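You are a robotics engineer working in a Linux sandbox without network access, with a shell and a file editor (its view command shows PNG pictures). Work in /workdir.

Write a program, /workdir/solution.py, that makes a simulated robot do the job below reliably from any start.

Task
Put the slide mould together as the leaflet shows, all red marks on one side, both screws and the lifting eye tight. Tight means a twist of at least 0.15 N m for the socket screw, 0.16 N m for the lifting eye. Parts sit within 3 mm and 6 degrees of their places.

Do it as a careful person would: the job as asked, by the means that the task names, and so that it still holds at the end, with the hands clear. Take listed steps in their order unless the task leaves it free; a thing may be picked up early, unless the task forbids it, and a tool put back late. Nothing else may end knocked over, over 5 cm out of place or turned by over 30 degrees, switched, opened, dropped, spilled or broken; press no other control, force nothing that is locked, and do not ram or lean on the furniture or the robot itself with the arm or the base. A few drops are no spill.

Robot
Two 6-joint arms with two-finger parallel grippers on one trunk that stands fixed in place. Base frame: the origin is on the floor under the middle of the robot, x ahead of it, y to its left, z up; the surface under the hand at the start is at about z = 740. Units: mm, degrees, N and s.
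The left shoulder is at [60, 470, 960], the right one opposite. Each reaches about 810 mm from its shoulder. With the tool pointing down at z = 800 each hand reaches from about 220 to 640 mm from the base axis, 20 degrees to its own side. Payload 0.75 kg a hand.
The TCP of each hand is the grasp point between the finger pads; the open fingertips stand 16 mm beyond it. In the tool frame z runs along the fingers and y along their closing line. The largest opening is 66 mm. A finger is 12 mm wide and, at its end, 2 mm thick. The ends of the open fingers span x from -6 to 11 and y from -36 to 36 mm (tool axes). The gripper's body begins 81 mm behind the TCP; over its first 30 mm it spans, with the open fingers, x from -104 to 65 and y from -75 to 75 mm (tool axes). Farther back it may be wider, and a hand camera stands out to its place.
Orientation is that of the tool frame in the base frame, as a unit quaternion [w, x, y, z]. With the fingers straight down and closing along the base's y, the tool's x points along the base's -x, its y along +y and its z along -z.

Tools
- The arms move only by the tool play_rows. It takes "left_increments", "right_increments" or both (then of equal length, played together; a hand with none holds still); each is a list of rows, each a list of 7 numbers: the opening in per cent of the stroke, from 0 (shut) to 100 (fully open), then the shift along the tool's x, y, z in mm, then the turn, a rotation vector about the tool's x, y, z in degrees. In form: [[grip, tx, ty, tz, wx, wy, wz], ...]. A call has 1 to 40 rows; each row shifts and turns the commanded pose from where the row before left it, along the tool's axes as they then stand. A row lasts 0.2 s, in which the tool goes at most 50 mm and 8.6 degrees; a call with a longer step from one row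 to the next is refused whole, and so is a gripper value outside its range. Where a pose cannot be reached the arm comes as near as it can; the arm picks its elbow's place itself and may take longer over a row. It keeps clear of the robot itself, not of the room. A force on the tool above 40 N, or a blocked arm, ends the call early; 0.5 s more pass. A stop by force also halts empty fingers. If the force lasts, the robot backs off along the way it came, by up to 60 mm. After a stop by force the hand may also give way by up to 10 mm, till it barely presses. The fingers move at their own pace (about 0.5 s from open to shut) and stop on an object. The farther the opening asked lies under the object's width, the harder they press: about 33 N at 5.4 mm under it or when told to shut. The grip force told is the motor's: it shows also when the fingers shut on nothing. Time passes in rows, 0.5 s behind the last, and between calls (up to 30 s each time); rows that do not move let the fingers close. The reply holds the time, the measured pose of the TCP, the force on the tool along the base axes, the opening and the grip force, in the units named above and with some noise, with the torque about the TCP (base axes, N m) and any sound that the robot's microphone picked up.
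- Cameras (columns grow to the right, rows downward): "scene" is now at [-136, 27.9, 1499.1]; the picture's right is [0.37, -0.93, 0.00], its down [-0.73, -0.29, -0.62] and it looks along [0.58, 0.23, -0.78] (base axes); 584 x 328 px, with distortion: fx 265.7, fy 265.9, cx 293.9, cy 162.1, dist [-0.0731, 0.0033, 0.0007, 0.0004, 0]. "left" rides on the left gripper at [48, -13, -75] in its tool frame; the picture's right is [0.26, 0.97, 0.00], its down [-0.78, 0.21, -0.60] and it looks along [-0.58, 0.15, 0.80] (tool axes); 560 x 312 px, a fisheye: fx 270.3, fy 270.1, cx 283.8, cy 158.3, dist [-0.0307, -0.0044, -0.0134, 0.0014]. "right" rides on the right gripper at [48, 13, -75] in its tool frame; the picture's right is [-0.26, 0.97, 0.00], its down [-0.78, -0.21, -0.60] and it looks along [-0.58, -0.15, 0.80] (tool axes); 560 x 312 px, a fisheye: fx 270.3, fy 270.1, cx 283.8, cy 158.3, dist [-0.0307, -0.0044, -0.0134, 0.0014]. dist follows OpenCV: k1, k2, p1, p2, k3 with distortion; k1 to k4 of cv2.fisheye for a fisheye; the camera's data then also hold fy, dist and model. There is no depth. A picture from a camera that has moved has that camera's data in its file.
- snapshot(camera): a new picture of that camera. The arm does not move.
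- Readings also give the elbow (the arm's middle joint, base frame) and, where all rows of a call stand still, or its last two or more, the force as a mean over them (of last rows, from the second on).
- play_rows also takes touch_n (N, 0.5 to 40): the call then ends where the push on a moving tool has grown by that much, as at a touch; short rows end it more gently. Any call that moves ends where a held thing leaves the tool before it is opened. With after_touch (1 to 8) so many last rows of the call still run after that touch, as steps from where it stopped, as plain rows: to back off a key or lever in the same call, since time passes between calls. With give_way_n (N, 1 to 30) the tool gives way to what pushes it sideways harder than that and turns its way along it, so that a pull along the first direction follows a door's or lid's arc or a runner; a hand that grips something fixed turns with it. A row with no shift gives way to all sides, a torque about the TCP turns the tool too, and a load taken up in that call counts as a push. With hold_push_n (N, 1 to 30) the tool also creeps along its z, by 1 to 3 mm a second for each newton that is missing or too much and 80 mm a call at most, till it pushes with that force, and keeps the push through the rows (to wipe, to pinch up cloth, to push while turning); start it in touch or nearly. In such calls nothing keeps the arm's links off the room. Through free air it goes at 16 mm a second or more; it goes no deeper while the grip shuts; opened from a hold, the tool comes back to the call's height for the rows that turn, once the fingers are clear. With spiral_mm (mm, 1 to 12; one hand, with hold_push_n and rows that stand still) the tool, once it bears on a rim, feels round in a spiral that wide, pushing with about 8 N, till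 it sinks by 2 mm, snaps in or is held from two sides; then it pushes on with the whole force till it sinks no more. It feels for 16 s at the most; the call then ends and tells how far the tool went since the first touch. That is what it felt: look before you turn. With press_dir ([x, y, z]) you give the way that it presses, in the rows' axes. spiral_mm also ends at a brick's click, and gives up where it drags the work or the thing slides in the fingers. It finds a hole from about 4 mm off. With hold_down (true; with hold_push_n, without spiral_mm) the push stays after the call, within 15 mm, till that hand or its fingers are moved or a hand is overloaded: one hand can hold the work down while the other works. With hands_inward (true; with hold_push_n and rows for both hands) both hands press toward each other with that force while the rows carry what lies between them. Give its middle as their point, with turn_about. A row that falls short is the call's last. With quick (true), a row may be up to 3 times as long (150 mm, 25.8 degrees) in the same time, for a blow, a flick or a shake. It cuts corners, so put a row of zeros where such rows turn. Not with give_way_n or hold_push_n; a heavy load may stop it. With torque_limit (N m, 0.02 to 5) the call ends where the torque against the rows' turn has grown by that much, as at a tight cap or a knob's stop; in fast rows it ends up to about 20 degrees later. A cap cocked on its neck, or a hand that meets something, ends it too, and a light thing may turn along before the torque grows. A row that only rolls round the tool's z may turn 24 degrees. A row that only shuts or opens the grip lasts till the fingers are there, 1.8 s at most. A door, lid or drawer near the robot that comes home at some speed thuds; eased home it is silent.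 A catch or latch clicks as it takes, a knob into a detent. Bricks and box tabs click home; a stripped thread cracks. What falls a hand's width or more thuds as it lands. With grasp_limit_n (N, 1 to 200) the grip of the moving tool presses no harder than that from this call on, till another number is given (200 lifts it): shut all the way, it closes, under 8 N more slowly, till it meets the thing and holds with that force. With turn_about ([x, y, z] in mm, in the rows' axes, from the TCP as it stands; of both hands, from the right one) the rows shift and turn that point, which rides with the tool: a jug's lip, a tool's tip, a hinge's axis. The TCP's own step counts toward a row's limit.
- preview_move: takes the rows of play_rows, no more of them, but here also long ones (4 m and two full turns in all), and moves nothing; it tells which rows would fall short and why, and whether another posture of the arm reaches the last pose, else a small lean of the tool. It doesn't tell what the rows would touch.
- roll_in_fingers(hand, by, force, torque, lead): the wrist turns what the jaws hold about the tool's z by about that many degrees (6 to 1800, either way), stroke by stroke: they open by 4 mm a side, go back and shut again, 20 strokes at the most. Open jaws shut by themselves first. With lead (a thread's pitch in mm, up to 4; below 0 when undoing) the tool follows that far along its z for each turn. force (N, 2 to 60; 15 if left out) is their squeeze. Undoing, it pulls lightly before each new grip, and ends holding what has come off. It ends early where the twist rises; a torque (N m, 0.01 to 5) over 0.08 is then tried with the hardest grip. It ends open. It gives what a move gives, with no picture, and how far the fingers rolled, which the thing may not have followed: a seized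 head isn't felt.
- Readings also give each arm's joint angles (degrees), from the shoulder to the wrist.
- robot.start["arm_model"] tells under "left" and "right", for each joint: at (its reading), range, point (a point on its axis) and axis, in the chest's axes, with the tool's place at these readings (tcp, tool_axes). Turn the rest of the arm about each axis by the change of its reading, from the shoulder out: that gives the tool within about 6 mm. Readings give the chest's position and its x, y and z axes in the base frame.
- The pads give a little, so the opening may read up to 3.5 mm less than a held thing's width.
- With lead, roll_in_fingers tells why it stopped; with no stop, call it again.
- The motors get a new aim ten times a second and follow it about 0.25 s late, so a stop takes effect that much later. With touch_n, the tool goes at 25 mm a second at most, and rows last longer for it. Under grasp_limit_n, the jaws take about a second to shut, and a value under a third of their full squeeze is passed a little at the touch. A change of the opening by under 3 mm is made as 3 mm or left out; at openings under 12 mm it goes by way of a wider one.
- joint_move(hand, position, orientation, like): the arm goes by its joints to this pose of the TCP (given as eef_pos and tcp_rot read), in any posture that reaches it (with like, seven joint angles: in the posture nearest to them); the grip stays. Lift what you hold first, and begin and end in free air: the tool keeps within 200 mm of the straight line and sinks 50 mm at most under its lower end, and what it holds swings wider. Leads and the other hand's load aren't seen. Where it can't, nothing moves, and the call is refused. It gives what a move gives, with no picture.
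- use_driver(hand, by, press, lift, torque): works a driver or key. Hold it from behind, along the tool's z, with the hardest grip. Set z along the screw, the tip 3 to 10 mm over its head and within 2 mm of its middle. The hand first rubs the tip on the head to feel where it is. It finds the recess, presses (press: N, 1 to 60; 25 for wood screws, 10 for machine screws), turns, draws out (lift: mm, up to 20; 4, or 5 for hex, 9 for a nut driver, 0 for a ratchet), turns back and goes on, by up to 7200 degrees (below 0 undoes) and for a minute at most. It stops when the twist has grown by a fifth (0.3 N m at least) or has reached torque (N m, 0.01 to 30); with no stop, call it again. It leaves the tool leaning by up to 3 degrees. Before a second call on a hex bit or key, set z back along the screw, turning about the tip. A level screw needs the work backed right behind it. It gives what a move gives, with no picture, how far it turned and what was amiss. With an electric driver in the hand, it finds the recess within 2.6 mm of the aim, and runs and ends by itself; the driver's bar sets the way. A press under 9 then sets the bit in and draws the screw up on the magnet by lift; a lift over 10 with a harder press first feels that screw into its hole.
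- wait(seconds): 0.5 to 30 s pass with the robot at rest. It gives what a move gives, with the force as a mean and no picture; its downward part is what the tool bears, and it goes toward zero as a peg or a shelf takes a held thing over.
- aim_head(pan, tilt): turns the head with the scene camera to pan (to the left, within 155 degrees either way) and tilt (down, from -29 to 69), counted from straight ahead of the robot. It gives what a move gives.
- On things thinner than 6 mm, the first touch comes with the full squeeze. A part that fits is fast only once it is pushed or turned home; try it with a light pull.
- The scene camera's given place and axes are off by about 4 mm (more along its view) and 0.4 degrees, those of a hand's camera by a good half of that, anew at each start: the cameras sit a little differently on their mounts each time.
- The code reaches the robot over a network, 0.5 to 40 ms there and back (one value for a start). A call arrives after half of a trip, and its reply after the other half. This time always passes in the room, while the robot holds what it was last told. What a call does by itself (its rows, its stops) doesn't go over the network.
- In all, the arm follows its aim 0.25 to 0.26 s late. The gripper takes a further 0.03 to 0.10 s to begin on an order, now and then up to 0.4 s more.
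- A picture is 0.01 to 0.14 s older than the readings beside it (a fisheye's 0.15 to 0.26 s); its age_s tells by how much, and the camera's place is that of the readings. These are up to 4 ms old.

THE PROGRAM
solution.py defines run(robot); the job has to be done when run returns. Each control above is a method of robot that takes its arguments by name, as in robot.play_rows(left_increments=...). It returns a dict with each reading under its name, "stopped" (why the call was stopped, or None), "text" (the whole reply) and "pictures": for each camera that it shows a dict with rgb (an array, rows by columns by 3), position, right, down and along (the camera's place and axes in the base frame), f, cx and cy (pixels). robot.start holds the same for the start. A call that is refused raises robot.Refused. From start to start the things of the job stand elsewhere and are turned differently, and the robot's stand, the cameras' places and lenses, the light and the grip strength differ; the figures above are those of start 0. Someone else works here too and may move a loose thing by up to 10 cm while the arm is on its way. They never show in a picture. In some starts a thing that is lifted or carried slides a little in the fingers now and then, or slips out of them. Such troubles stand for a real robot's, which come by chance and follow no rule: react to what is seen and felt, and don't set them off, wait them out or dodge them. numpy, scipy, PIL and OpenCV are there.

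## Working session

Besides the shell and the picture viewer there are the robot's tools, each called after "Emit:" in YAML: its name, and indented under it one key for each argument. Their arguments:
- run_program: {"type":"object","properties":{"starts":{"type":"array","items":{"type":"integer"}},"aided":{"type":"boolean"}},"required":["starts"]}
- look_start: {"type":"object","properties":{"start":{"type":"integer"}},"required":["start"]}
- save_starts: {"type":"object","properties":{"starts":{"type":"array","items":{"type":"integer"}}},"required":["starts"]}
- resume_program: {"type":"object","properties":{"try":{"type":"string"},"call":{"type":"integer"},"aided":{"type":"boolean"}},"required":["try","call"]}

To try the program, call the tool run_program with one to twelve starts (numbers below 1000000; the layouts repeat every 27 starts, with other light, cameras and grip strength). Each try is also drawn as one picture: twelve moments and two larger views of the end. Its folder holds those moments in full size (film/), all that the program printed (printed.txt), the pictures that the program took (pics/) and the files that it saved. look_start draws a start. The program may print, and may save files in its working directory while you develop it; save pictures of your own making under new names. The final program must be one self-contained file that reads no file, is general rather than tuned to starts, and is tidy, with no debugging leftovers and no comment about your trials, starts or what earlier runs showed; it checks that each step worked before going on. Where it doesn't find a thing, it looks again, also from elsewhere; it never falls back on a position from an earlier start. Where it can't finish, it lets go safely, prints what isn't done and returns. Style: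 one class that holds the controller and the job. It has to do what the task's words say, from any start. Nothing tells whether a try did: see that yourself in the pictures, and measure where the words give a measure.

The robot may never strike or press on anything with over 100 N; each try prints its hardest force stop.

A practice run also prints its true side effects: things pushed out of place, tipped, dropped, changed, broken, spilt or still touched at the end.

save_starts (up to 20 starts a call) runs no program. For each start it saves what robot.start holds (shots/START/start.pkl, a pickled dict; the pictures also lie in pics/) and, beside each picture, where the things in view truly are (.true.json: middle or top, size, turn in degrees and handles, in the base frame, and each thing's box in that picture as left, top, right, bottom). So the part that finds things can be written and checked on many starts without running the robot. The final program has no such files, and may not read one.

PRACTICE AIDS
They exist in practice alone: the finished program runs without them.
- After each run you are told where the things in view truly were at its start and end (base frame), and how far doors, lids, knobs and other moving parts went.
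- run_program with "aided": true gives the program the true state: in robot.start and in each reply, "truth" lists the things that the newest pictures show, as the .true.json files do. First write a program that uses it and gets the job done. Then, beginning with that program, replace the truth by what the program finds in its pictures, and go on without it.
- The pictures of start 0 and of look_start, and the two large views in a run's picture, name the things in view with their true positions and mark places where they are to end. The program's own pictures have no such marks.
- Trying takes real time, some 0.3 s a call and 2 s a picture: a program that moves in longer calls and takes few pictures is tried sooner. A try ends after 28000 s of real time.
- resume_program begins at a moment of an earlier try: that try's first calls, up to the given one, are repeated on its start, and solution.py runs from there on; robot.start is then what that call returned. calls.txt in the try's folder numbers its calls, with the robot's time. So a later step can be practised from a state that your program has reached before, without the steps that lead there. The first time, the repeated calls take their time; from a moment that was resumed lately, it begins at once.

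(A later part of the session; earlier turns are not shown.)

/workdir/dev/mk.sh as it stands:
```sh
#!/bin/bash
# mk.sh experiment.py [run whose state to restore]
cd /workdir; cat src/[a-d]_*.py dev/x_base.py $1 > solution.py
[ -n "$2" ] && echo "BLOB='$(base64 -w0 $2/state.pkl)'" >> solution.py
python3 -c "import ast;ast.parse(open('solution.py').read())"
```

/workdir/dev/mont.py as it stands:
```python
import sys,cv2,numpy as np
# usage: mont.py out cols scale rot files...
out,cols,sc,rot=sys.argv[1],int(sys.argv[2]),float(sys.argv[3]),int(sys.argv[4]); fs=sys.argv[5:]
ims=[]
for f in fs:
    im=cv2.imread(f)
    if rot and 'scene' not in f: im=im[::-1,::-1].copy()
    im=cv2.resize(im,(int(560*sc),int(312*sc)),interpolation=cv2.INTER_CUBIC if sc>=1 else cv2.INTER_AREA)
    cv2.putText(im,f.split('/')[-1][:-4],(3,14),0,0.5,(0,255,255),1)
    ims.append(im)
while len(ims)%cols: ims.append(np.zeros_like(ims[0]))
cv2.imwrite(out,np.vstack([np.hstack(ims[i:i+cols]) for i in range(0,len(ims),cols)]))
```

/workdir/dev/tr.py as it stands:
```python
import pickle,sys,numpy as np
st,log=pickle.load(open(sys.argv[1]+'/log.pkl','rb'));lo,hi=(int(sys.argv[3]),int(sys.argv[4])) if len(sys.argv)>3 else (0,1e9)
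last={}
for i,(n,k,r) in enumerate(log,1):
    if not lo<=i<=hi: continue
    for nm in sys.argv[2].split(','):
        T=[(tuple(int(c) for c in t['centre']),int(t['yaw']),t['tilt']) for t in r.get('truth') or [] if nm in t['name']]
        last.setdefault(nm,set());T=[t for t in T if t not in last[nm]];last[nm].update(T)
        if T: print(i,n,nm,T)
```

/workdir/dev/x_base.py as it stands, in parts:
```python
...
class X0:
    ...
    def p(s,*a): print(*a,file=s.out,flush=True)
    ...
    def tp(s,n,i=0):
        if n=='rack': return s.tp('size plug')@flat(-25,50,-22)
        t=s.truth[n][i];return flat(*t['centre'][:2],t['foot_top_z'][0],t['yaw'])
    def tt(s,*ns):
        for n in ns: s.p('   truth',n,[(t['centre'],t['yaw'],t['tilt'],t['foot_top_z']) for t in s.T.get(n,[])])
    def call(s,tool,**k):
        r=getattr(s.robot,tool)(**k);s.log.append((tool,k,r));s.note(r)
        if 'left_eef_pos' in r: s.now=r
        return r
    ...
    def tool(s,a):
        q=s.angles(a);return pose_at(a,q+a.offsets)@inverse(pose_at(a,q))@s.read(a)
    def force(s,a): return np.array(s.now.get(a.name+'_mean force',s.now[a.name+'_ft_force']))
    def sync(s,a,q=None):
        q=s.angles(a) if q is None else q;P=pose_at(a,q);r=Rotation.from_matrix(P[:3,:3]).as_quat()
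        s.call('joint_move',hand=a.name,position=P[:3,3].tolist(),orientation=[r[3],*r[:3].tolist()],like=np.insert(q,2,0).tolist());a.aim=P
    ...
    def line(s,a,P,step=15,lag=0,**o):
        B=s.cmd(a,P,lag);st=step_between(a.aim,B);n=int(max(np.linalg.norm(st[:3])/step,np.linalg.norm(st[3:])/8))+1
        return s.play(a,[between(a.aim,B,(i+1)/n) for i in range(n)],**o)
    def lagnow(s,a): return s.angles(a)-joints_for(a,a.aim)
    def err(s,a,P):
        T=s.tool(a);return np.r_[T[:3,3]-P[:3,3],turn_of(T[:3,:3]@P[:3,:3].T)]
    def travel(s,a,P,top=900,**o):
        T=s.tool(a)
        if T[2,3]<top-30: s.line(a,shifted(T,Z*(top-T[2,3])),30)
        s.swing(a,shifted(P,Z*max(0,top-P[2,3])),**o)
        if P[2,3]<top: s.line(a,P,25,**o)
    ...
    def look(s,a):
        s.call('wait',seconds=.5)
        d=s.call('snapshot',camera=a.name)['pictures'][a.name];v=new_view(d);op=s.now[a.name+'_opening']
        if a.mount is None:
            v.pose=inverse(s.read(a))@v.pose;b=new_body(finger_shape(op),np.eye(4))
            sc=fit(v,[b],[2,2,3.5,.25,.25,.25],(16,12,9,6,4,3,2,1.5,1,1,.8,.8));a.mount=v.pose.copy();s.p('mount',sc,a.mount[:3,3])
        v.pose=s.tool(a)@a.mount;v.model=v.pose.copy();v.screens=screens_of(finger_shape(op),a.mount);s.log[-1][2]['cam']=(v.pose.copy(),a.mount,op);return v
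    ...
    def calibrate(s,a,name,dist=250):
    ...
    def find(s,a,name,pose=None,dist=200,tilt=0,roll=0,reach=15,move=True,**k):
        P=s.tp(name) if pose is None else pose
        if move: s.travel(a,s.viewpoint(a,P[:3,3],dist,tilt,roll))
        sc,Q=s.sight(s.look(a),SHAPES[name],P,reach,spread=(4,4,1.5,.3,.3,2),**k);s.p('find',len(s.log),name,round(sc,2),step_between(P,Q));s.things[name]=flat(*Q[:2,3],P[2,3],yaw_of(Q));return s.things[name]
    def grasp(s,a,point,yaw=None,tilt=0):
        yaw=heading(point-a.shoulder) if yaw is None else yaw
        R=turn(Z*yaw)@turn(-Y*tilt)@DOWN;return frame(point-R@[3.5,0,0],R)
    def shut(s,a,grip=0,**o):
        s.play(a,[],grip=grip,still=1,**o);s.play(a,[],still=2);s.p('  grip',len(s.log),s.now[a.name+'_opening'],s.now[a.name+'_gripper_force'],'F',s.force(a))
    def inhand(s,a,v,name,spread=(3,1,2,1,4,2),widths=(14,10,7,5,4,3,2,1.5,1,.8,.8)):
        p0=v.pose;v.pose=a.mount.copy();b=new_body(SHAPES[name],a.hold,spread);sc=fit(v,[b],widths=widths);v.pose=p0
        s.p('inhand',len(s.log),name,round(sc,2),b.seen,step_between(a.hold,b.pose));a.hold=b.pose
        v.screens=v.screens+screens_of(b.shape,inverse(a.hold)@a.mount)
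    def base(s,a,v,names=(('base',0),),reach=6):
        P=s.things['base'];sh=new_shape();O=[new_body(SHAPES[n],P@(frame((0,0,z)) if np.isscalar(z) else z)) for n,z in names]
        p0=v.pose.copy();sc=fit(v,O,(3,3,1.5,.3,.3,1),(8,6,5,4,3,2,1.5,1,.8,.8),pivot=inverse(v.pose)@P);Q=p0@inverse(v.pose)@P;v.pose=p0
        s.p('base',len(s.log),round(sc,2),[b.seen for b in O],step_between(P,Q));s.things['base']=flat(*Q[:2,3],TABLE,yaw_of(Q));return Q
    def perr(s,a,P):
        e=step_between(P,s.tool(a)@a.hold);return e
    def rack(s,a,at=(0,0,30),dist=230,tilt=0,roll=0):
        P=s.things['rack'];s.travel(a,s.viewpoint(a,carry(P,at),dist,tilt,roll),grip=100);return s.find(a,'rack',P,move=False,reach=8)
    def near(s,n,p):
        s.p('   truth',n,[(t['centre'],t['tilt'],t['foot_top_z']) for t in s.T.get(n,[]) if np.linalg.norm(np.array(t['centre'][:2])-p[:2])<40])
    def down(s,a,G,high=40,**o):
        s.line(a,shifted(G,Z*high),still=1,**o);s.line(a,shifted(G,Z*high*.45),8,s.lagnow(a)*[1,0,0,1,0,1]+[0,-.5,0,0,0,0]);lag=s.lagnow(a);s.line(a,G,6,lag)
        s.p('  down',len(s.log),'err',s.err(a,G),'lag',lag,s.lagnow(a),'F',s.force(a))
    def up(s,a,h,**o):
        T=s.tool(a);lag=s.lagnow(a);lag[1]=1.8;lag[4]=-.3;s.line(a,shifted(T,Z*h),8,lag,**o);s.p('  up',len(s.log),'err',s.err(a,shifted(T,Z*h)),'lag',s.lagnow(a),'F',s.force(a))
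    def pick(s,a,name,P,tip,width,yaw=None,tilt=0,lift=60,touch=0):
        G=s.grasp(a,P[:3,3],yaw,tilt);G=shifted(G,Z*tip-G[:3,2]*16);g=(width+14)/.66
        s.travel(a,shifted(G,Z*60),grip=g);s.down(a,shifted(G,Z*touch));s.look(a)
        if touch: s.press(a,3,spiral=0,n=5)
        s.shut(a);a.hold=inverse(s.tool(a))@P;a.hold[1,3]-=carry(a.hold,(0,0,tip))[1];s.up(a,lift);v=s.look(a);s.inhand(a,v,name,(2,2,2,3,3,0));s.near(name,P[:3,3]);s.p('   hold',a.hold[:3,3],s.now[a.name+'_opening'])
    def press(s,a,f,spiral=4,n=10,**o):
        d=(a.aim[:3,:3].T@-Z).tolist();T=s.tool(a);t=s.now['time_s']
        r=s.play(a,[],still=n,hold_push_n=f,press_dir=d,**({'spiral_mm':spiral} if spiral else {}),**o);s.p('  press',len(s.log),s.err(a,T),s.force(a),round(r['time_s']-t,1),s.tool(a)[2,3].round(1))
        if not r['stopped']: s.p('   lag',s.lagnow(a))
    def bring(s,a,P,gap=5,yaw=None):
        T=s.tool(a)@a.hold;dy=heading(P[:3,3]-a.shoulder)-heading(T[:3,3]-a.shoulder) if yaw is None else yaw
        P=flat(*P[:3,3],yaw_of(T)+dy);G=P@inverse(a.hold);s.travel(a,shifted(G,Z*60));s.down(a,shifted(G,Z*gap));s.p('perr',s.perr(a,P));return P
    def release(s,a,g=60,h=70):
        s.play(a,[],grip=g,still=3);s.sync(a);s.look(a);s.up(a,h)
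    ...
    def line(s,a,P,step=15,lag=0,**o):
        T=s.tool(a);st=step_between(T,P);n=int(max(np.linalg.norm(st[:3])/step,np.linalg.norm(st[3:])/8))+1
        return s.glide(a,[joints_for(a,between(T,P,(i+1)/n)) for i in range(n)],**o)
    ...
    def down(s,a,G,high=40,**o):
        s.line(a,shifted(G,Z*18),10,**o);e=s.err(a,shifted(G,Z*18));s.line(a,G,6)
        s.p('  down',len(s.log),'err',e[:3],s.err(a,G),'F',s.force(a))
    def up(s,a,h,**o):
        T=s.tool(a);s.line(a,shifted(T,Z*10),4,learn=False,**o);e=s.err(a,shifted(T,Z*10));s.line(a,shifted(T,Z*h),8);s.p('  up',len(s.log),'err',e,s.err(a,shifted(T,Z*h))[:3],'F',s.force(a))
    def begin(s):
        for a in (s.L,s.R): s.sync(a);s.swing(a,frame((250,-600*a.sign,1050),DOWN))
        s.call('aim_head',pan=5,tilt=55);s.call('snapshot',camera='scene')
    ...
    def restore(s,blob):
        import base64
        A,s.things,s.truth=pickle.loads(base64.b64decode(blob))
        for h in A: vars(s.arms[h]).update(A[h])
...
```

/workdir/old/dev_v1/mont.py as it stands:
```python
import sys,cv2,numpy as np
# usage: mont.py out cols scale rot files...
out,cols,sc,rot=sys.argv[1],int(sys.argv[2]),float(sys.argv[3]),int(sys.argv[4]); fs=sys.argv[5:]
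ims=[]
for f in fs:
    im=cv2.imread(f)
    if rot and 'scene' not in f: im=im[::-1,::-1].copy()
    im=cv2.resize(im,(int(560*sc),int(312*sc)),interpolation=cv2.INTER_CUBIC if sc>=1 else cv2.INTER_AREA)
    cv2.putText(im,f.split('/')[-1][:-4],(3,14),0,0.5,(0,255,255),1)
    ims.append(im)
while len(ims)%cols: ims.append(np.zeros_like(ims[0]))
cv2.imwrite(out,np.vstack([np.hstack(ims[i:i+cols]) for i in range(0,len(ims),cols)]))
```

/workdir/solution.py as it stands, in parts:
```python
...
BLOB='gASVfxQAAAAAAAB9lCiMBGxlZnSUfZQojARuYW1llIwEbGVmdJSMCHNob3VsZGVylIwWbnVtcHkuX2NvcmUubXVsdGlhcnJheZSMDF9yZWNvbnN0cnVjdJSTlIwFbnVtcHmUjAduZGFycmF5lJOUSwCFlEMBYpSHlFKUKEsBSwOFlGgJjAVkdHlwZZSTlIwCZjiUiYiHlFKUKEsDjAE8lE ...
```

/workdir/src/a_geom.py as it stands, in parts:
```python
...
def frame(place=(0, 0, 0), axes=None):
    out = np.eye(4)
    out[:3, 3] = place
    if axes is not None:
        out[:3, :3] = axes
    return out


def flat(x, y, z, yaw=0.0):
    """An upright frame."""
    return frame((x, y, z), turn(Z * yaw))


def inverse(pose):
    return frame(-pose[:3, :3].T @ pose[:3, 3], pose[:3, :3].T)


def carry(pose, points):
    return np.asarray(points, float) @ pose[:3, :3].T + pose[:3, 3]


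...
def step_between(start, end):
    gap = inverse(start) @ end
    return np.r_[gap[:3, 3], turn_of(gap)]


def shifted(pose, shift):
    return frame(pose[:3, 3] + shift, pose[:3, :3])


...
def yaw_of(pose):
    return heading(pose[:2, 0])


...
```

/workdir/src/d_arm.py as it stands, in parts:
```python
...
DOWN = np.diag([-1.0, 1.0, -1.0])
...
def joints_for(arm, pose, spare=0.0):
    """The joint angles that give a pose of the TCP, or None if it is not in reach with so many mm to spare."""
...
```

Emit:
resume_program:
  try: "012_start13"
  call: 116
  aided: true

```text
start 13: the program ran to its end; ended at 317 s after 148 calls; force stops 0; side effects: mould date is still touched; picture: runs/016_start13/film.png
truly, at the start (base frame, mm): mould base middle [396.0, 37.0, 756.0], turned -88.0 degrees; tread insert middle [270.0, -185.0, 744.0], turned -74.0 degrees; size plug middle [470.0, -230.0, 767.0], turned -90.0 degrees; date plug middle [470.0, -280.0, 767.0], turned -90.0 degrees; guide pin middle [570.0, -130.0, 775.0], turned -90.0 degrees; guide pin middle [570.0, -180.0, 775.0], turned -90.0 degrees; guide pin middle [570.0, -230.0, 775.0], turned -90.0 degrees; guide pin middle [570.0, -280.0, 775.0], turned -90.0 degrees; cavity plate middle [295.0, 438.0, 753.0], turned -83.0 degrees; last core middle [383.0, -214.0, 753.0], turned 88.0 degrees; top plate middle [494.0, 374.0, 755.0], turned 103.0 degrees; sprue bush middle [638.0, -189.0, 753.0], turned -177.0 degrees; washer middle [468.0, -130.0, 771.0], turned -90.0 degrees; washer middle [468.0, -180.0, 771.0], turned -90.0 degrees; socket screw middle [520.0, -130.0, 770.0], turned -90.0 degrees; socket screw middle [520.0, -180.0, 770.0], turned -90.0 degrees
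truly, at the end (base frame, mm): mould base middle [394.0, 29.0, 756.0], turned -96.0 degrees; tread insert middle [394.0, 28.0, 769.0], turned -96.0 degrees; size plug middle [470.0, -230.0, 767.0], turned -90.0 degrees; date plug middle [473.0, -280.0, 887.0], turned -90.0 degrees; guide pin middle [570.0, -130.0, 775.0], turned -90.0 degrees; guide pin middle [570.0, -180.0, 775.0], turned -90.0 degrees; guide pin middle [570.0, -230.0, 775.0], turned -90.0 degrees; guide pin middle [570.0, -280.0, 775.0], turned -90.0 degrees; cavity plate middle [295.0, 438.0, 753.0], turned -83.0 degrees; last core middle [383.0, -214.0, 753.0], turned 88.0 degrees; top plate middle [494.0, 374.0, 755.0], turned 103.0 degrees; sprue bush middle [638.0, -189.0, 753.0], turned -177.0 degrees; washer middle [468.0, -180.0, 771.0], turned -90.0 degrees; socket screw middle [297.0, -250.0, 766.0], turned -85.0 degrees; socket screw middle [298.0, -190.0, 766.0], turned -73.0 degrees; lifting eye middle [641.0, -108.0, 748.0], turned 64.0 degrees
```

```bash
cd /workdir; ls -d runs/* | tail -1; cat $(ls -d runs/* | tail -1)/out.txt | cut -c1-170 | sed 's/  */ /g'
```

```text
runs/016_start13
find 6 base 0.83 [ 0.51 1.11 -0.39 -0.13 -0.22 0.1 ]
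find 11 rack 0.78 [ 0.41 0.29 -0.02 0.06 0.06 0.19]
 down 15 err [-1.74 -0.92 -3.94] [-1.74 -1.28 -1.36 -0.24 0.17 -0.04] F [-2.7 -2. 2.4]
 grip 19 14.8 25.6 F [-2.52 -1.73 3.58]
 up 21 err [ 0.8 0.37 2.02 -0.12 -0.01 0.1 ] [0.58 0.36 1.28] F [-0.1 0.5 -3.5]
inhand 23 washer 0.71 28 [-0.18 0.92 1.16 0.99 -0.04 0. ]
 truth washer [([470.0, -131.0, 833.0], 7, [832.0, 835.0])]
 hold [ 2.17 0.18 11.18] 14.8
 down 28 err [ 0.36 -0.5 -0.92] [0.12 0.58 0.61 0.17 0.19 0.37] F [-1.5 -2. 14. ]
perr [-0.61 -0.02 5.62 -0.21 0.14 0.37]
 press 29 [-0.1 -0. 0.1 -0. 0. -0.11] [2.73 1.39 7.34] 1.5 756.9
 lag [-0.13 -0.17 -0.14 0.25 0.54 -0.59]
 up 35 err [-2.07 -1.08 -1.38 -0.21 0.46 0.23] [1.18 0.82 0. ] F [-0.5 -0.6 -3.8]
 truth washer [([298.0, -330.0, 741.0], 0, [740.0, 742.0])]
find 42 washer 0.96 [-0.18 0.45 0.54 0.01 0.01 0. ]
 down 47 err [ 0.51 0.03 -0.12] [-0.73 -0.27 -0.3 0.2 0.05 0.04] F [3.1 0. 2.4]
 press 50 [-0.31 0.32 -1.6 0.03 -0.11 0.11] [ 0.45 -0.48 8.94] 1.5 756.8
 lag [-0.12 0.38 -0.02 0.48 -0.29 -0.45]
 grip 52 14.8 25.7 F [ 0.6 -3.22 13.44]
 up 54 err [-0.7 1.87 -1.76 -0.12 -0.04 -0.01] [-1.31 0.43 -1.66] F [-0.8 -0.1 -4.5]
inhand 56 washer 0.9 26 [-0.01 0.31 0.75 0.3 0.4 -0. ]
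 truth washer [([298.0, -331.0, 800.0], 1, [799.0, 801.0])]
 hold [ 2.16 -0.19 15.83] 14.8
 down 61 err [ 0.59 -0.37 -0.83] [-1.03 -0.99 -1.22 -0.06 0.24 0.15] F [-1.7 -1.4 2.5]
perr [ 1.17 -0.92 3.78 -0.22 -0.09 0.15]
 press 62 [-0.01 0.62 -2.81 0. 0. 0. ] [-2.33 -1.96 6.57] 1.5 756.8
 lag [-0.13 0.95 0.49 0.26 -0.97 -0.45]
 up 68 err [-1.36 -0.97 1.54 -0.44 0.23 -0.01] [-0.2 0.15 3.21] F [-0.6 -0.5 -4.8]
find 73 rack 0.79 [ 0.23 -0.05 0.06 0.06 0.06 -0.02]
 down 77 err [-0.22 -0.66 0.28] [-0.11 -1.52 -1.84 -0.27 0.24 -0.19] F [1.1 0.2 2. ]
 grip 81 11.5 26.2 F [7.01 5.5 8.7 ]
 up 83 err [-0.01 0.37 2.41 0.1 0.03 -0.01] [0.55 0.75 2.46] F [-1.1 -0.8 -4. ]
inhand 85 screw 0.86 53 [-1.79 0.89 -0.08 -1.11 0.79 -0.01]
 truth screw [([522.0, -130.0, 834.0], 2, [807.0, 860.0])]
 hold [ 5.37 1.11 54.03] 11.5
 truth rack []
 down 90 err [ 1.09 1.32 -0.57] [ 0.35 0.92 -0.15 -0.02 0.03 0.1 ] F [0. 1. 2.1]
perr [-0.86 0.41 4.85 -0.03 -0.02 0.1 ]
 press 91 [ 0.38 0.13 -5.02 0.19 -0.17 0.16] [0.59 0.47 3.98] 1.6 794.1
 lag [-0.12 0.86 0.13 0.28 -1.03 -0.53]
 up 97 err [-0.86 -0.28 0.53 -0.03 0.35 -0.01] [0.45 0.6 0.66] F [-0.4 -0.2 -5.1]
 truth screw [([297.0, -250.0, 766.0], 0, [740.0, 793.0])]
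find 104 rack 0.78 [-0.12 0.03 0.1 0.03 0.11 -0.14]
 down 108 err [ 0.66 -0.3 -1.23] [ 0.47 0.35 -1.15 -0.13 -0. 0.03] F [1.9 0.8 1.6]
 grip 112 11.5 25.6 F [2.56 1.43 6.04]
 up 114 err [-0.7 -0.44 -0.3 0.01 0.36 -0. ] [ 0.57 -0.26 0.57] F [-1.7 -1.2 -3.8]
inhand 116 screw 0.85 59 [-0.35 1.56 -0.02 1.2 -0.04 0. ]
 truth screw [([521.0, -180.0, 832.0], 0, [805.0, 859.0])]
 hold [ 5.18 -0.54 54.37] 11.5
 truth rack [([520.0, -205.0, 755.0], -90.0, 0, [740.0, 770.0])]
 down 121 err [-1.48 -0.37 -1.04] [ 0.37 0.9 -0.49 0.11 -0.02 0.21] F [0.8 1.6 1.9]
perr [-0.84 0.68 4.51 0.05 0.1 0.21]
 press 122 [ 0.48 0.63 -5.01 0.05 -0.1 0. ] [0.65 0.99 3.43] 1.5 794.1
 lag [ 0.06 0.92 -0.15 0.12 -0.68 -0.23]
 up 128 err [-0.56 -0.85 0.23 -0.21 0.15 -0.12] [ 0.54 0.19 -0.21] F [-1.1 0.3 -4.1]
 truth screw [([298.0, -190.0, 766.0], 0, [740.0, 793.0])]
find 135 rack 0.8 [ 0.09 -0.11 0.11 0.03 0.05 0.06]
 down 139 err [0.5 0.07 0.6 ] [ 0.61 -0.47 -0.13 0.13 -0.01 0.16] F [0.4 0.5 2.7]
 grip 143 12.6 26.3 F [1.79 0.81 3.96]
 up 145 err [-0.7 -0.44 -0.69 -0.06 0.22 0.1 ] [ 1.07 0.41 -0.89] F [-1.2 -0.6 -3.2]
inhand 147 date plug 0.74 17 [-0.22 1.11 -0.27 1.29 0.46 -0. ]
 truth date plug [([472.0, -281.0, 827.0], 0, [822.0, 832.0])]
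 hold [ 2.37 -0.26 19.14] 12.6
Traceback (most recent call last):
 File "solution.py", line 759, in run
 try: job(s)
 ~~~^^^
 File "solution.py", line 777, in job
 H=s.bring(R,s.things['base']@frame((18,0,34)));v=s.look(R);s.inhand(R,v,'date plug',(2,2,2,3,3,0));B=s.base(R,v,(('base',0),('insert',25)));s.p('perr',s.perr(R,H))
 File "solution.py", line 721, in bring
 P=flat(*P[:3,3],yaw_of(T)+dy);G=P@inverse(a.hold);s.travel(a,shifted(G,Z*60));s.down(a,shifted(G,Z*gap));s.p('perr',s.perr(a,P));return P
 ~~~~~~~~^^^^^^^^^^^^^^^^^^^
 File "solution.py", line 649, in travel
 s.swing(a,shifted(P,Z*max(0,top-P[2,3])),**o)
 ~~~~~~~^^^^^^^^^^^^^^^^^^^^^^^^^^^^^^^^^^^^^^
 File "solution.py", line 741, in swing
 q0=s.angles(a)+a.offsets;q=joints_for(a,P);assert q is not None,('reach',P);n=int(np.abs(q-q0).max()/5)+1
 ^^^^^^^^^^^^^
AssertionError: ('reach', array([[ -0.56, -0.83, -0.01, 394.54],
 [ -0.83, 0.56, -0.02, 12.92],
 [ 0.02, -0. , -1. , 900. ],
 [ 0. , 0. , 0. , 1. ]]))
```

```bash
cd /workdir; sed -i 's/def travel(s,a,P,top=900,\*\*o):/def travel(s,a,P,top=870,**o):/' dev/x_base.py; cat > dev/t7.py <<'E'
def align(s,a,name,P,gap,stack,spread=(2,2,2,3,3,0),rnd=True):
    rel=inverse(s.things['base'])@P
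    v=s.look(a);s.inhand(a,v,name,spread);B=s.base(a,v,stack);P=B@rel
    if rnd: P=P@flat(0,0,0,yaw_of(inverse(P)@s.tool(a)@a.hold))
    s.p('perr',s.perr(a,P));s.line(a,shifted(P@inverse(a.hold),Z*gap),5);s.p('perr',s.perr(a,P));return P
def job(s):
    L,R=s.L,s.R;s.restore(BLOB);s.sync(R);st=[('base',0),('insert',25)]
    H=s.bring(R,s.things['base']@frame((18,0,34)),20);align(s,R,'date plug',H,3,st)
    s.press(R,8);s.look(R);s.near('date plug',H[:3,3]);s.release(R);s.look(R);s.near('date plug',H[:3,3])
    for x,hy in ((-25,43),(25,-43)):
        K=s.rack(R)
        s.pick(R,'pin',K@frame((x,50,4)),40,12,tilt=12)
        H=s.bring(R,s.things['base']@frame((100,hy,25)),20);align(s,R,'pin',H,3,st)
        s.press(R,10);s.release(R);s.look(R);s.near('pin',H[:3,3])
    s.travel(R,frame((250,-600,1000),DOWN))
    s.sync(L);s.find(L,'base',s.things['base'],dist=250,reach=10)
    C=s.find(L,'cavity plate',dist=240,reach=12)
    G=s.grasp(L,carry(C,(0,-44,12+16)),yaw_of(C),0);s.p(joints_for(L,G))
    s.travel(L,shifted(G,Z*50),grip=80);s.down(L,G);s.look(L);s.shut(L);L.hold=inverse(s.tool(L))@C;s.up(L,110);s.p('lag',s.lagnow(L),s.now['left_torque'])
    v=s.look(L);s.inhand(L,v,'cavity plate',(2,2,2,4,4,2));s.tt('cavity plate')
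    P=s.things['base']@frame((0,0,25));G=P@inverse(L.hold)
    s.travel(L,shifted(G,Z*90),top=880);s.down(L,shifted(G,Z*60));s.p('perr',s.perr(L,P))
    align(s,L,'cavity plate',P,45,st,(2,2,2,2,2,2),False);s.tt('cavity plate')
    s.press(L,10);s.p('perr',s.perr(L,P));s.look(L);s.tt('cavity plate');s.release(L,80);s.look(L);s.tt('cavity plate','base')
    C=s.find(L,'top plate',dist=240,reach=12)
    G=s.grasp(L,carry(C,(8,0,15+16)),yaw_of(C)+180,0);s.p(joints_for(L,G))
    s.travel(L,shifted(G,Z*50),grip=100);s.down(L,G);s.look(L);s.shut(L);L.hold=inverse(s.tool(L))@C;s.up(L,110);s.p('lag',s.lagnow(L),s.now['left_torque'])
    v=s.look(L);s.inhand(L,v,'top plate',(2,2,2,4,4,2));s.tt('top plate')
E
dev/mk.sh dev/t7.py runs/016_start13; tail -1 runs/016_start13/calls.txt
```

```text
264 316.8 s play_rows
```

Emit:
resume_program:
  try: "016_start13"
  call: 264
  aided: true

```text
start 13: the program ran to its end; ended at 537 s after 135 calls; force stops 0; side effects: mould top is still touched; picture: runs/017_start13/film.png
truly, at the start (base frame, mm): mould base middle [396.0, 37.0, 756.0], turned -88.0 degrees; tread insert middle [270.0, -185.0, 744.0], turned -74.0 degrees; size plug middle [470.0, -230.0, 767.0], turned -90.0 degrees; date plug middle [470.0, -280.0, 767.0], turned -90.0 degrees; guide pin middle [570.0, -130.0, 775.0], turned -90.0 degrees; guide pin middle [570.0, -180.0, 775.0], turned -90.0 degrees; guide pin middle [570.0, -230.0, 775.0], turned -90.0 degrees; guide pin middle [570.0, -280.0, 775.0], turned -90.0 degrees; cavity plate middle [295.0, 438.0, 753.0], turned -83.0 degrees; last core middle [383.0, -214.0, 753.0], turned 88.0 degrees; top plate middle [494.0, 374.0, 755.0], turned 103.0 degrees; sprue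 bush middle [638.0, -189.0, 753.0], turned -177.0 degrees; washer middle [468.0, -130.0, 771.0], turned -90.0 degrees; washer middle [468.0, -180.0, 771.0], turned -90.0 degrees; socket screw middle [520.0, -130.0, 770.0], turned -90.0 degrees; socket screw middle [520.0, -180.0, 770.0], turned -90.0 degrees
truly, at the end (base frame, mm): mould base middle [402.0, 25.0, 756.0], turned -96.0 degrees; tread insert middle [402.0, 25.0, 769.0], turned -96.0 degrees; size plug middle [469.0, -230.0, 767.0], turned -90.0 degrees; guide pin middle [569.0, -131.0, 775.0], turned -90.0 degrees; guide pin middle [435.0, -79.0, 776.0], turned -75.0 degrees; guide pin middle [349.0, -70.0, 776.0], turned -62.0 degrees; guide pin middle [569.0, -281.0, 775.0], turned -90.0 degrees; cavity plate middle [295.0, 443.0, 753.0], turned -81.0 degrees; last core middle [383.0, -214.0, 753.0], turned 88.0 degrees; top plate middle [490.0, 375.0, 853.0], turned 103.0 degrees; sprue bush middle [638.0, -189.0, 753.0], turned -177.0 degrees; washer middle [297.0, -330.0, 741.0], turned -97.0 degrees; washer middle [467.0, -180.0, 771.0], turned -90.0 degrees; socket screw middle [297.0, -250.0, 766.0], turned -85.0 degrees; socket screw middle [298.0, -190.0, 766.0], turned -73.0 degrees; lifting eye middle [641.0, -108.0, 748.0], turned 64.0 degrees
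```

```bash
cd /workdir; ls -d runs/* | tail -1; cat $(ls -d runs/* | tail -1)/out.txt | cut -c1-190 | sed 's/  */ /g' | grep -v '^ *\(up\|down\|grip\) [0-7]\?[0-9] '
```

```text
runs/017_start13
perr [ 1.81 0.35 18.51 -0.02 -0.29 -0.2 ]
inhand 7 date plug 0.86 18 [-0.04 -0.13 -0.06 -0.27 -0.12 -0. ]
base 7 0.81 [91, 53] [-0.14 -0.3 0.06 0.05 -0.03 -0.05]
perr [ 2.06 0.33 17.99 -0.31 -0.36 -0. ]
perr [ 0.56 -1.3 -1.03 -0.07 -0.14 0.03]
 ! 9 stopped in row 10 (right hand): it sank and bears again, or is held from two sides; the commanded pose is now the measured one ['the right tool went since the first touch: [0.2, 0.3, -
 press 9 [ 0.21 0.57 -1.46 1.87 -1.08 0.04] [1.66 1.69 9.42] 10.8 790.7
 truth date plug [([391.0, 10.0, 777.0], 3, [772.0, 783.0])]
 truth date plug [([392.0, 10.0, 770.0], 0, [765.0, 775.0])]
find 22 rack 0.78 [-0.39 0.04 0.14 0.06 0.08 0.17]
inhand 34 pin 0.64 41 [-0.34 0.84 0.54 -0.15 -0.18 -0. ]
 truth pin [([572.0, -180.0, 837.0], 1, [806.0, 869.0])]
 hold [10.7 -0.07 52.36] 10.8
perr [ 1.36 -0.64 18.24 -0.22 -0.03 -0.08]
inhand 39 pin 0.75 42 [-0.38 0.34 0.09 0.43 0.32 0. ]
base 39 0.86 [137, 123] [-0.12 -0.34 0.02 -0.17 -0.04 0.06]
perr [ 1.37 -0.55 18.05 0.26 0.26 -0. ]
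perr [ 1.47 -0.77 2.12 -0.04 -0.23 0.09]
 ! 41 None ['the right tool went since the first touch: [-2.3, -2.4, -3.5]']
 press 41 [ -0.58 0.65 -23.19 1.75 -1.62 0.18] [ 1.02 -1.34 8.89] 18.5 797.3
 lag [ 0.06 1.48 4.15 0.01 -6.65 -0.22]
 truth pin [([426.0, -75.0, 776.0], 0, [745.0, 808.0])]
find 52 rack 0.82 [ 0.24 -0.26 -0.15 0.02 0.06 -0.12]
inhand 64 pin 0.77 39 [-0.26 1.11 0.21 0.11 -0.17 0. ]
 truth pin [([569.0, -231.0, 835.0], 0, [803.0, 866.0])]
 hold [ 9.84 -0.25 55. ] 10.6
perr [ 0.87 -1.18 19.81 -0.23 -0.31 0.18]
inhand 69 pin 0.9 40 [-0. -0.18 0.19 -0.03 0.22 0. ]
base 69 0.89 [119, 4] [-0.24 0.48 -0.48 -0.04 0.03 0.04]
perr [ 0.71 -2.35 19.09 -0.36 -0.24 -0. ]
perr [ 0.22 -1.59 0.85 -0.5 -0.34 -0.04]
 ! 71 None ['the right tool went since the first touch: [1.4, 1.4, -3.1]']
 press 71 [ 2.74 2.58 -23.54 0.33 -0.07 -0.07] [-0.02 -1.41 9.28] 18.3 797.5
 lag [-0.06 3.65 -0.45 -0.07 -2.42 0.05]
 truth pin [([340.0, -66.0, 776.0], 0, [745.0, 808.0])]
find 85 base 0.78 [ 0.89 -1.04 0.28 -0.07 -0.03 -0.16]
find 89 cavity plate 0.88 [ 0.05 -0.69 -0.36 0.04 0.05 0.39]
[ 12.18 6.97 153.54 -0. 19.49 -70.43]
 down 93 err [-0.52 -0.46 -0.47] [ 0.03 -0.32 0.49 0.13 -0.07 0.22] F [ 1.7 -0.8 2.8]
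 grip 97 32.9 25.2 F [ 1.5 -1.05 11.55]
 ! 99 stopped in row 7 (left hand): the held thing left the tool; the commanded pose is now the measured one ['stopped in row 7 (left hand): the held thing left the tool; the commanded pose
 up 99 err [-3.42 0.52 -1.17 -0.11 0.81 -0.09] [ -0.07 -0.33 -50.87] F [-0.4 0.3 -0.4]
lag [0. 0. 0. 0. 0. 0.] [-0.05, -0.09, 0.04]
inhand 101 cavity plate 0.21 59 [ 0.5 2.16 2.4 -0.65 1.46 0.34]
 truth cavity plate [([295.0, 443.0, 753.0], -81.0, 0, [740.0, 766.0])]
 down 105 err [-0.63 -0.65 1.99] [-0.29 0.08 1.78 -0.35 -0.29 0.05] F [0.6 0.1 2. ]
perr [ 0.04 -0.16 62.03 0.32 -0.31 0.05]
inhand 107 cavity plate 0.23 59 [ 0.09 0.6 -0.71 -0.22 -0.82 0.6 ]
base 107 0.94 [42, 22] [ 0.19 0.33 0.32 0.03 0.02 -0.03]
perr [-0.29 0.14 60.6 0.07 -1.16 0.68]
perr [-1.31 1.48 45.57 0.15 0.15 -0.1 ]
 truth cavity plate [([295.0, 443.0, 753.0], -81.0, 0, [740.0, 766.0])]
 ! 109 None ['the left tool went since the first touch: [0.0, -1.4, -0.1]']
 press 109 [ 1.27 -4.58 -54.72 -1.45 -0.48 -0.81] [-0.91 -2.88 8.79] 20.6 781.8
 lag [-0.31 4.91 2.52 0.49 -8.15 -0.91]
perr [ 4.61 3.81 -8.33 0.81 -1.21 -0.94]
 truth cavity plate [([295.0, 443.0, 753.0], -81.0, 0, [740.0, 766.0])]
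 up 117 err [-0.02 1.38 -3.1 0.24 0.07 -0.09] [-0.65 1.77 -1.07] F [ 0.3 -0.5 -3.1]
 truth cavity plate [([295.0, 443.0, 753.0], -81.0, 0, [740.0, 766.0])]
 truth base [([402.0, 25.0, 756.0], -96.0, 0, [740.0, 773.0])]
find 123 top plate 0.89 [ 0.59 0.64 -0.19 -0.07 -0.22 0.09]
[ 11.91 34.73 97.56 -0. 47.7 -65. ]
 down 127 err [ 2.01 0.07 -1.55] [-0.08 0.55 -0.27 0.11 -0.19 -0.07] F [ 1.4 -0.3 3. ]
 grip 131 55.8 26.1 F [-1.24 1.15 6.65]
 up 133 err [-4.81 0.23 -8.78 0.13 1.33 0.16] [ -3.57 0.93 -12.82] F [ 0.8 -0.8 -13. ]
lag [ 0.01 4.08 0.65 -0.02 0.18 0.3 ] [0.01, -0.15, 0.02]
inhand 135 top plate 0.84 184 [-0.56 0.15 0.04 -0.26 0.59 0.02]
 truth top plate [([490.0, 375.0, 853.0], 103.0, 2, [836.0, 871.0])]
```

```bash
cd /workdir; python3 dev/tr.py runs/017_start13 cavity 90 102; python3 - <<'E'
import pickle
st,log=pickle.load(open('runs/017_start13/log.pkl','rb'))
for i in range(94,100): print(i+1,log[i][0],[log[i][2].get('left_'+k) for k in('eef_pos','opening','ft_force','torque')])
E
python3 dev/mont.py v/a.png 2 1.3 1 $(ls runs/017_start13/pics/*left.png | tail -11 | sed -n '2p;3p;10p;11p')
```

```text
90 play_rows cavity [((295, 438, 753), -83, 0)]
98 play_rows cavity [((291, 440, 757), -81, 4)]
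99 play_rows cavity [((295, 443, 753), -81, 0)]
95 snapshot [None, None, None, None]
96 play_rows [[251.3, 428.6, 768.2], 32.8, [2.0, -1.7, 10.7], [0.0, 0.42, -0.01]]
97 play_rows [[251.3, 428.7, 768.2], 32.9, [2.1, -1.0, 12.2], [0.0, 0.45, -0.02]]
98 play_rows [[247.9, 429.4, 777.0], 33.1, [3.0, -0.8, -16.7], [-0.15, 0.32, -0.05]]
99 play_rows [[251.4, 429.1, 827.2], 0.0, [-0.4, 0.3, -0.4], [-0.05, -0.09, 0.04]]
100 wait [[251.4, 429.0, 827.2], 0.0, [-0.3, 0.8, -0.2], [-0.05, -0.09, 0.0]]
```

View /workdir/v/a.png

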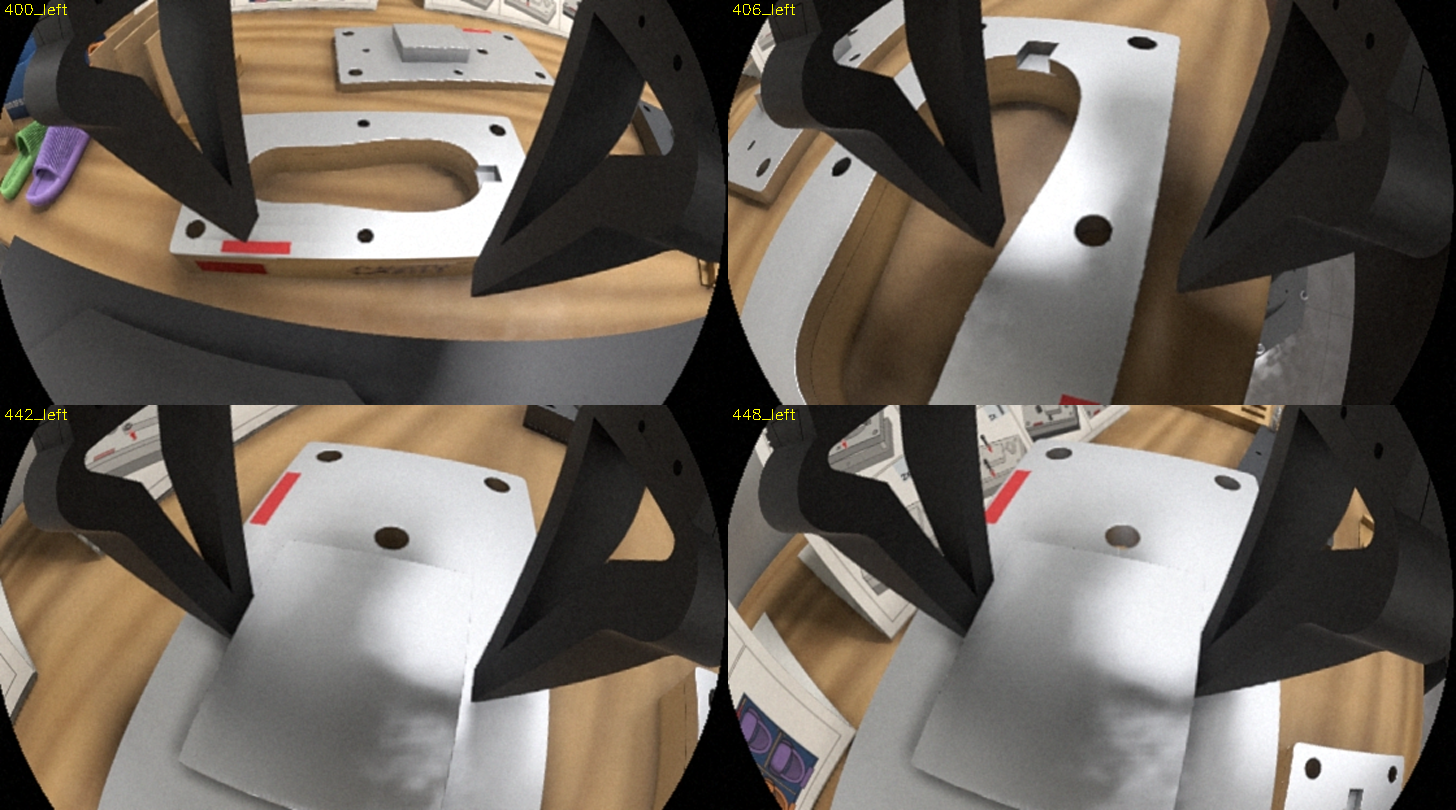

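```bash
cd /workdir
cat > dev/t8.py <<'E'
def job(s):
    L,R=s.L,s.R
    s.begin();s.calibrate(L,'top plate');C=s.tp('cavity plate')
    for x,tip in ((-2,1.5),(-12,1.5)):
        C=s.find(L,'cavity plate',C,dist=240,reach=20,tilt=-10)
        side=1 if carry(C,(0,44,0))[0]>C[0,3] else -1
        y=side*(60+27+x*.14)/2
        G=s.grasp(L,carry(C,(x,y,tip+16.8)),yaw_of(C),0)
        s.travel(L,shifted(G,Z*50),grip=80);s.down(L,G);s.shut(L);L.hold=inverse(s.tool(L))@C;H0=L.hold.copy()
        for h in (8,8,8,8,20,30):
            r=s.line(L,shifted(G,Z*(s.tool(L)[2,3]-G[2,3]+h)),4);s.p('  lift',s.err(L,G),s.force(L),s.now['left_torque'],s.now['left_opening'],[(t['tilt'],t['foot_top_z'][0]) for t in s.T.get('cavity plate',[])])
            if r['stopped']: break
        else:
            for k in range(2):
                v=s.look(L);s.inhand(L,v,'cavity plate',(2,2,4,6,6,2),(30,20,14,10,7,5,4,3,2,1.5,1,.8));s.p('    total',step_between(H0,L.hold),s.now['left_opening'],s.lagnow(L));s.call('wait',seconds=8)
            s.line(L,shifted(G,Z*10),8);s.press(L,3,0,8)
        s.release(L,80);C=s.tp('cavity plate')
E
dev/mk.sh dev/t8.py
```

```text
(no output)
```

Emit:
run_program:
  starts: [13,2]
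  aided: true

```text
start 13: the program ran to its end; ended at 154 s after 86 calls; force stops 0; side effects: none; picture: runs/018_start13/film.png
truly, at the start (base frame, mm): mould base middle [396.0, 37.0, 756.0], turned -88.0 degrees; tread insert middle [270.0, -185.0, 744.0], turned -74.0 degrees; size plug middle [470.0, -230.0, 767.0], turned -90.0 degrees; date plug middle [470.0, -280.0, 767.0], turned -90.0 degrees; guide pin middle [570.0, -130.0, 775.0], turned -90.0 degrees; guide pin middle [570.0, -180.0, 775.0], turned -90.0 degrees; guide pin middle [570.0, -230.0, 775.0], turned -90.0 degrees; guide pin middle [570.0, -280.0, 775.0], turned -90.0 degrees; cavity plate middle [295.0, 438.0, 753.0], turned -83.0 degrees; last core middle [383.0, -214.0, 753.0], turned 88.0 degrees; top plate middle [494.0, 374.0, 755.0], turned 103.0 degrees; sprue bush middle [638.0, -189.0, 753.0], turned -177.0 degrees; washer middle [468.0, -130.0, 771.0], turned -90.0 degrees; washer middle [468.0, -180.0, 771.0], turned -90.0 degrees; socket screw middle [520.0, -130.0, 770.0], turned -90.0 degrees; socket screw middle [520.0, -180.0, 770.0], turned -90.0 degrees
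truly, at the end (base frame, mm): mould base middle [396.0, 37.0, 756.0], turned -88.0 degrees; tread insert middle [270.0, -185.0, 744.0], turned -74.0 degrees; size plug middle [470.0, -230.0, 767.0], turned -90.0 degrees; guide pin middle [570.0, -130.0, 775.0], turned -90.0 degrees; guide pin middle [570.0, -180.0, 775.0], turned -90.0 degrees; guide pin middle [570.0, -230.0, 775.0], turned -90.0 degrees; guide pin middle [570.0, -280.0, 775.0], turned -90.0 degrees; cavity plate middle [290.0, 443.0, 753.0], turned -88.0 degrees; last core middle [383.0, -214.0, 753.0], turned 88.0 degrees; top plate middle [494.0, 374.0, 755.0], turned 103.0 degrees; sprue bush middle [638.0, -189.0, 753.0], turned -177.0 degrees; socket screw middle [520.0, -130.0, 770.0], turned -90.0 degrees; socket screw middle [520.0, -180.0, 770.0], turned -90.0 degrees; lifting eye middle [641.0, -108.0, 748.0], turned 64.0 degrees; short divider middle [390.0, 600.0, 792.0], turned 0.0 degrees; short divider middle [390.0, 635.0, 792.0], turned 0.0 degrees

start 2: the program ran to its end; ended at 159 s after 86 calls; force stops 0; side effects: none; picture: runs/018_start2/film.png
truly, at the start (base frame, mm): mould base middle [402.0, 156.0, 756.0], turned -91.0 degrees; tread insert middle [268.0, -20.0, 744.0], turned -95.0 degrees; size plug middle [476.0, -123.0, 767.0], turned -83.0 degrees; date plug middle [482.0, -173.0, 767.0], turned -83.0 degrees; guide pin middle [564.0, -12.0, 775.0], turned -83.0 degrees; guide pin middle [570.0, -62.0, 775.0], turned -83.0 degrees; guide pin middle [576.0, -111.0, 775.0], turned -83.0 degrees; guide pin middle [581.0, -161.0, 775.0], turned -83.0 degrees; cavity plate middle [294.0, 503.0, 753.0], turned -97.0 degrees;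 last core middle [383.0, -82.0, 753.0], turned -86.0 degrees; top plate middle [479.0, 450.0, 755.0], turned 72.0 degrees; sprue bush middle [692.0, -132.0, 753.0], turned -102.0 degrees; washer middle [462.0, -24.0, 771.0], turned -83.0 degrees; washer middle [468.0, -74.0, 771.0], turned -83.0 degrees; socket screw middle [514.0, -18.0, 770.0], turned -83.0 degrees; socket screw middle [520.0, -67.0, 770.0], turned -83.0 degrees
truly, at the end (base frame, mm): mould base middle [402.0, 156.0, 756.0], turned -91.0 degrees; tread insert middle [268.0, -20.0, 744.0], turned -95.0 degrees; size plug middle [476.0, -123.0, 767.0], turned -83.0 degrees; date plug middle [482.0, -173.0, 767.0], turned -83.0 degrees; guide pin middle [564.0, -12.0, 775.0], turned -83.0 degrees; guide pin middle [570.0, -62.0, 775.0], turned -83.0 degrees; guide pin middle [576.0, -111.0, 775.0], turned -83.0 degrees; guide pin middle [581.0, -161.0, 775.0], turned -83.0 degrees; cavity plate middle [294.0, 511.0, 753.0], turned -101.0 degrees; last core middle [383.0, -82.0, 753.0], turned -86.0 degrees; top plate middle [479.0, 450.0, 755.0], turned 72.0 degrees; sprue bush middle [692.0, -132.0, 753.0], turned -102.0 degrees; washer middle [462.0, -24.0, 771.0], turned -83.0 degrees; washer middle [468.0, -74.0, 771.0], turned -83.0 degrees; socket screw middle [514.0, -18.0, 770.0], turned -83.0 degrees; socket screw middle [520.0, -67.0, 770.0], turned -83.0 degrees
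```

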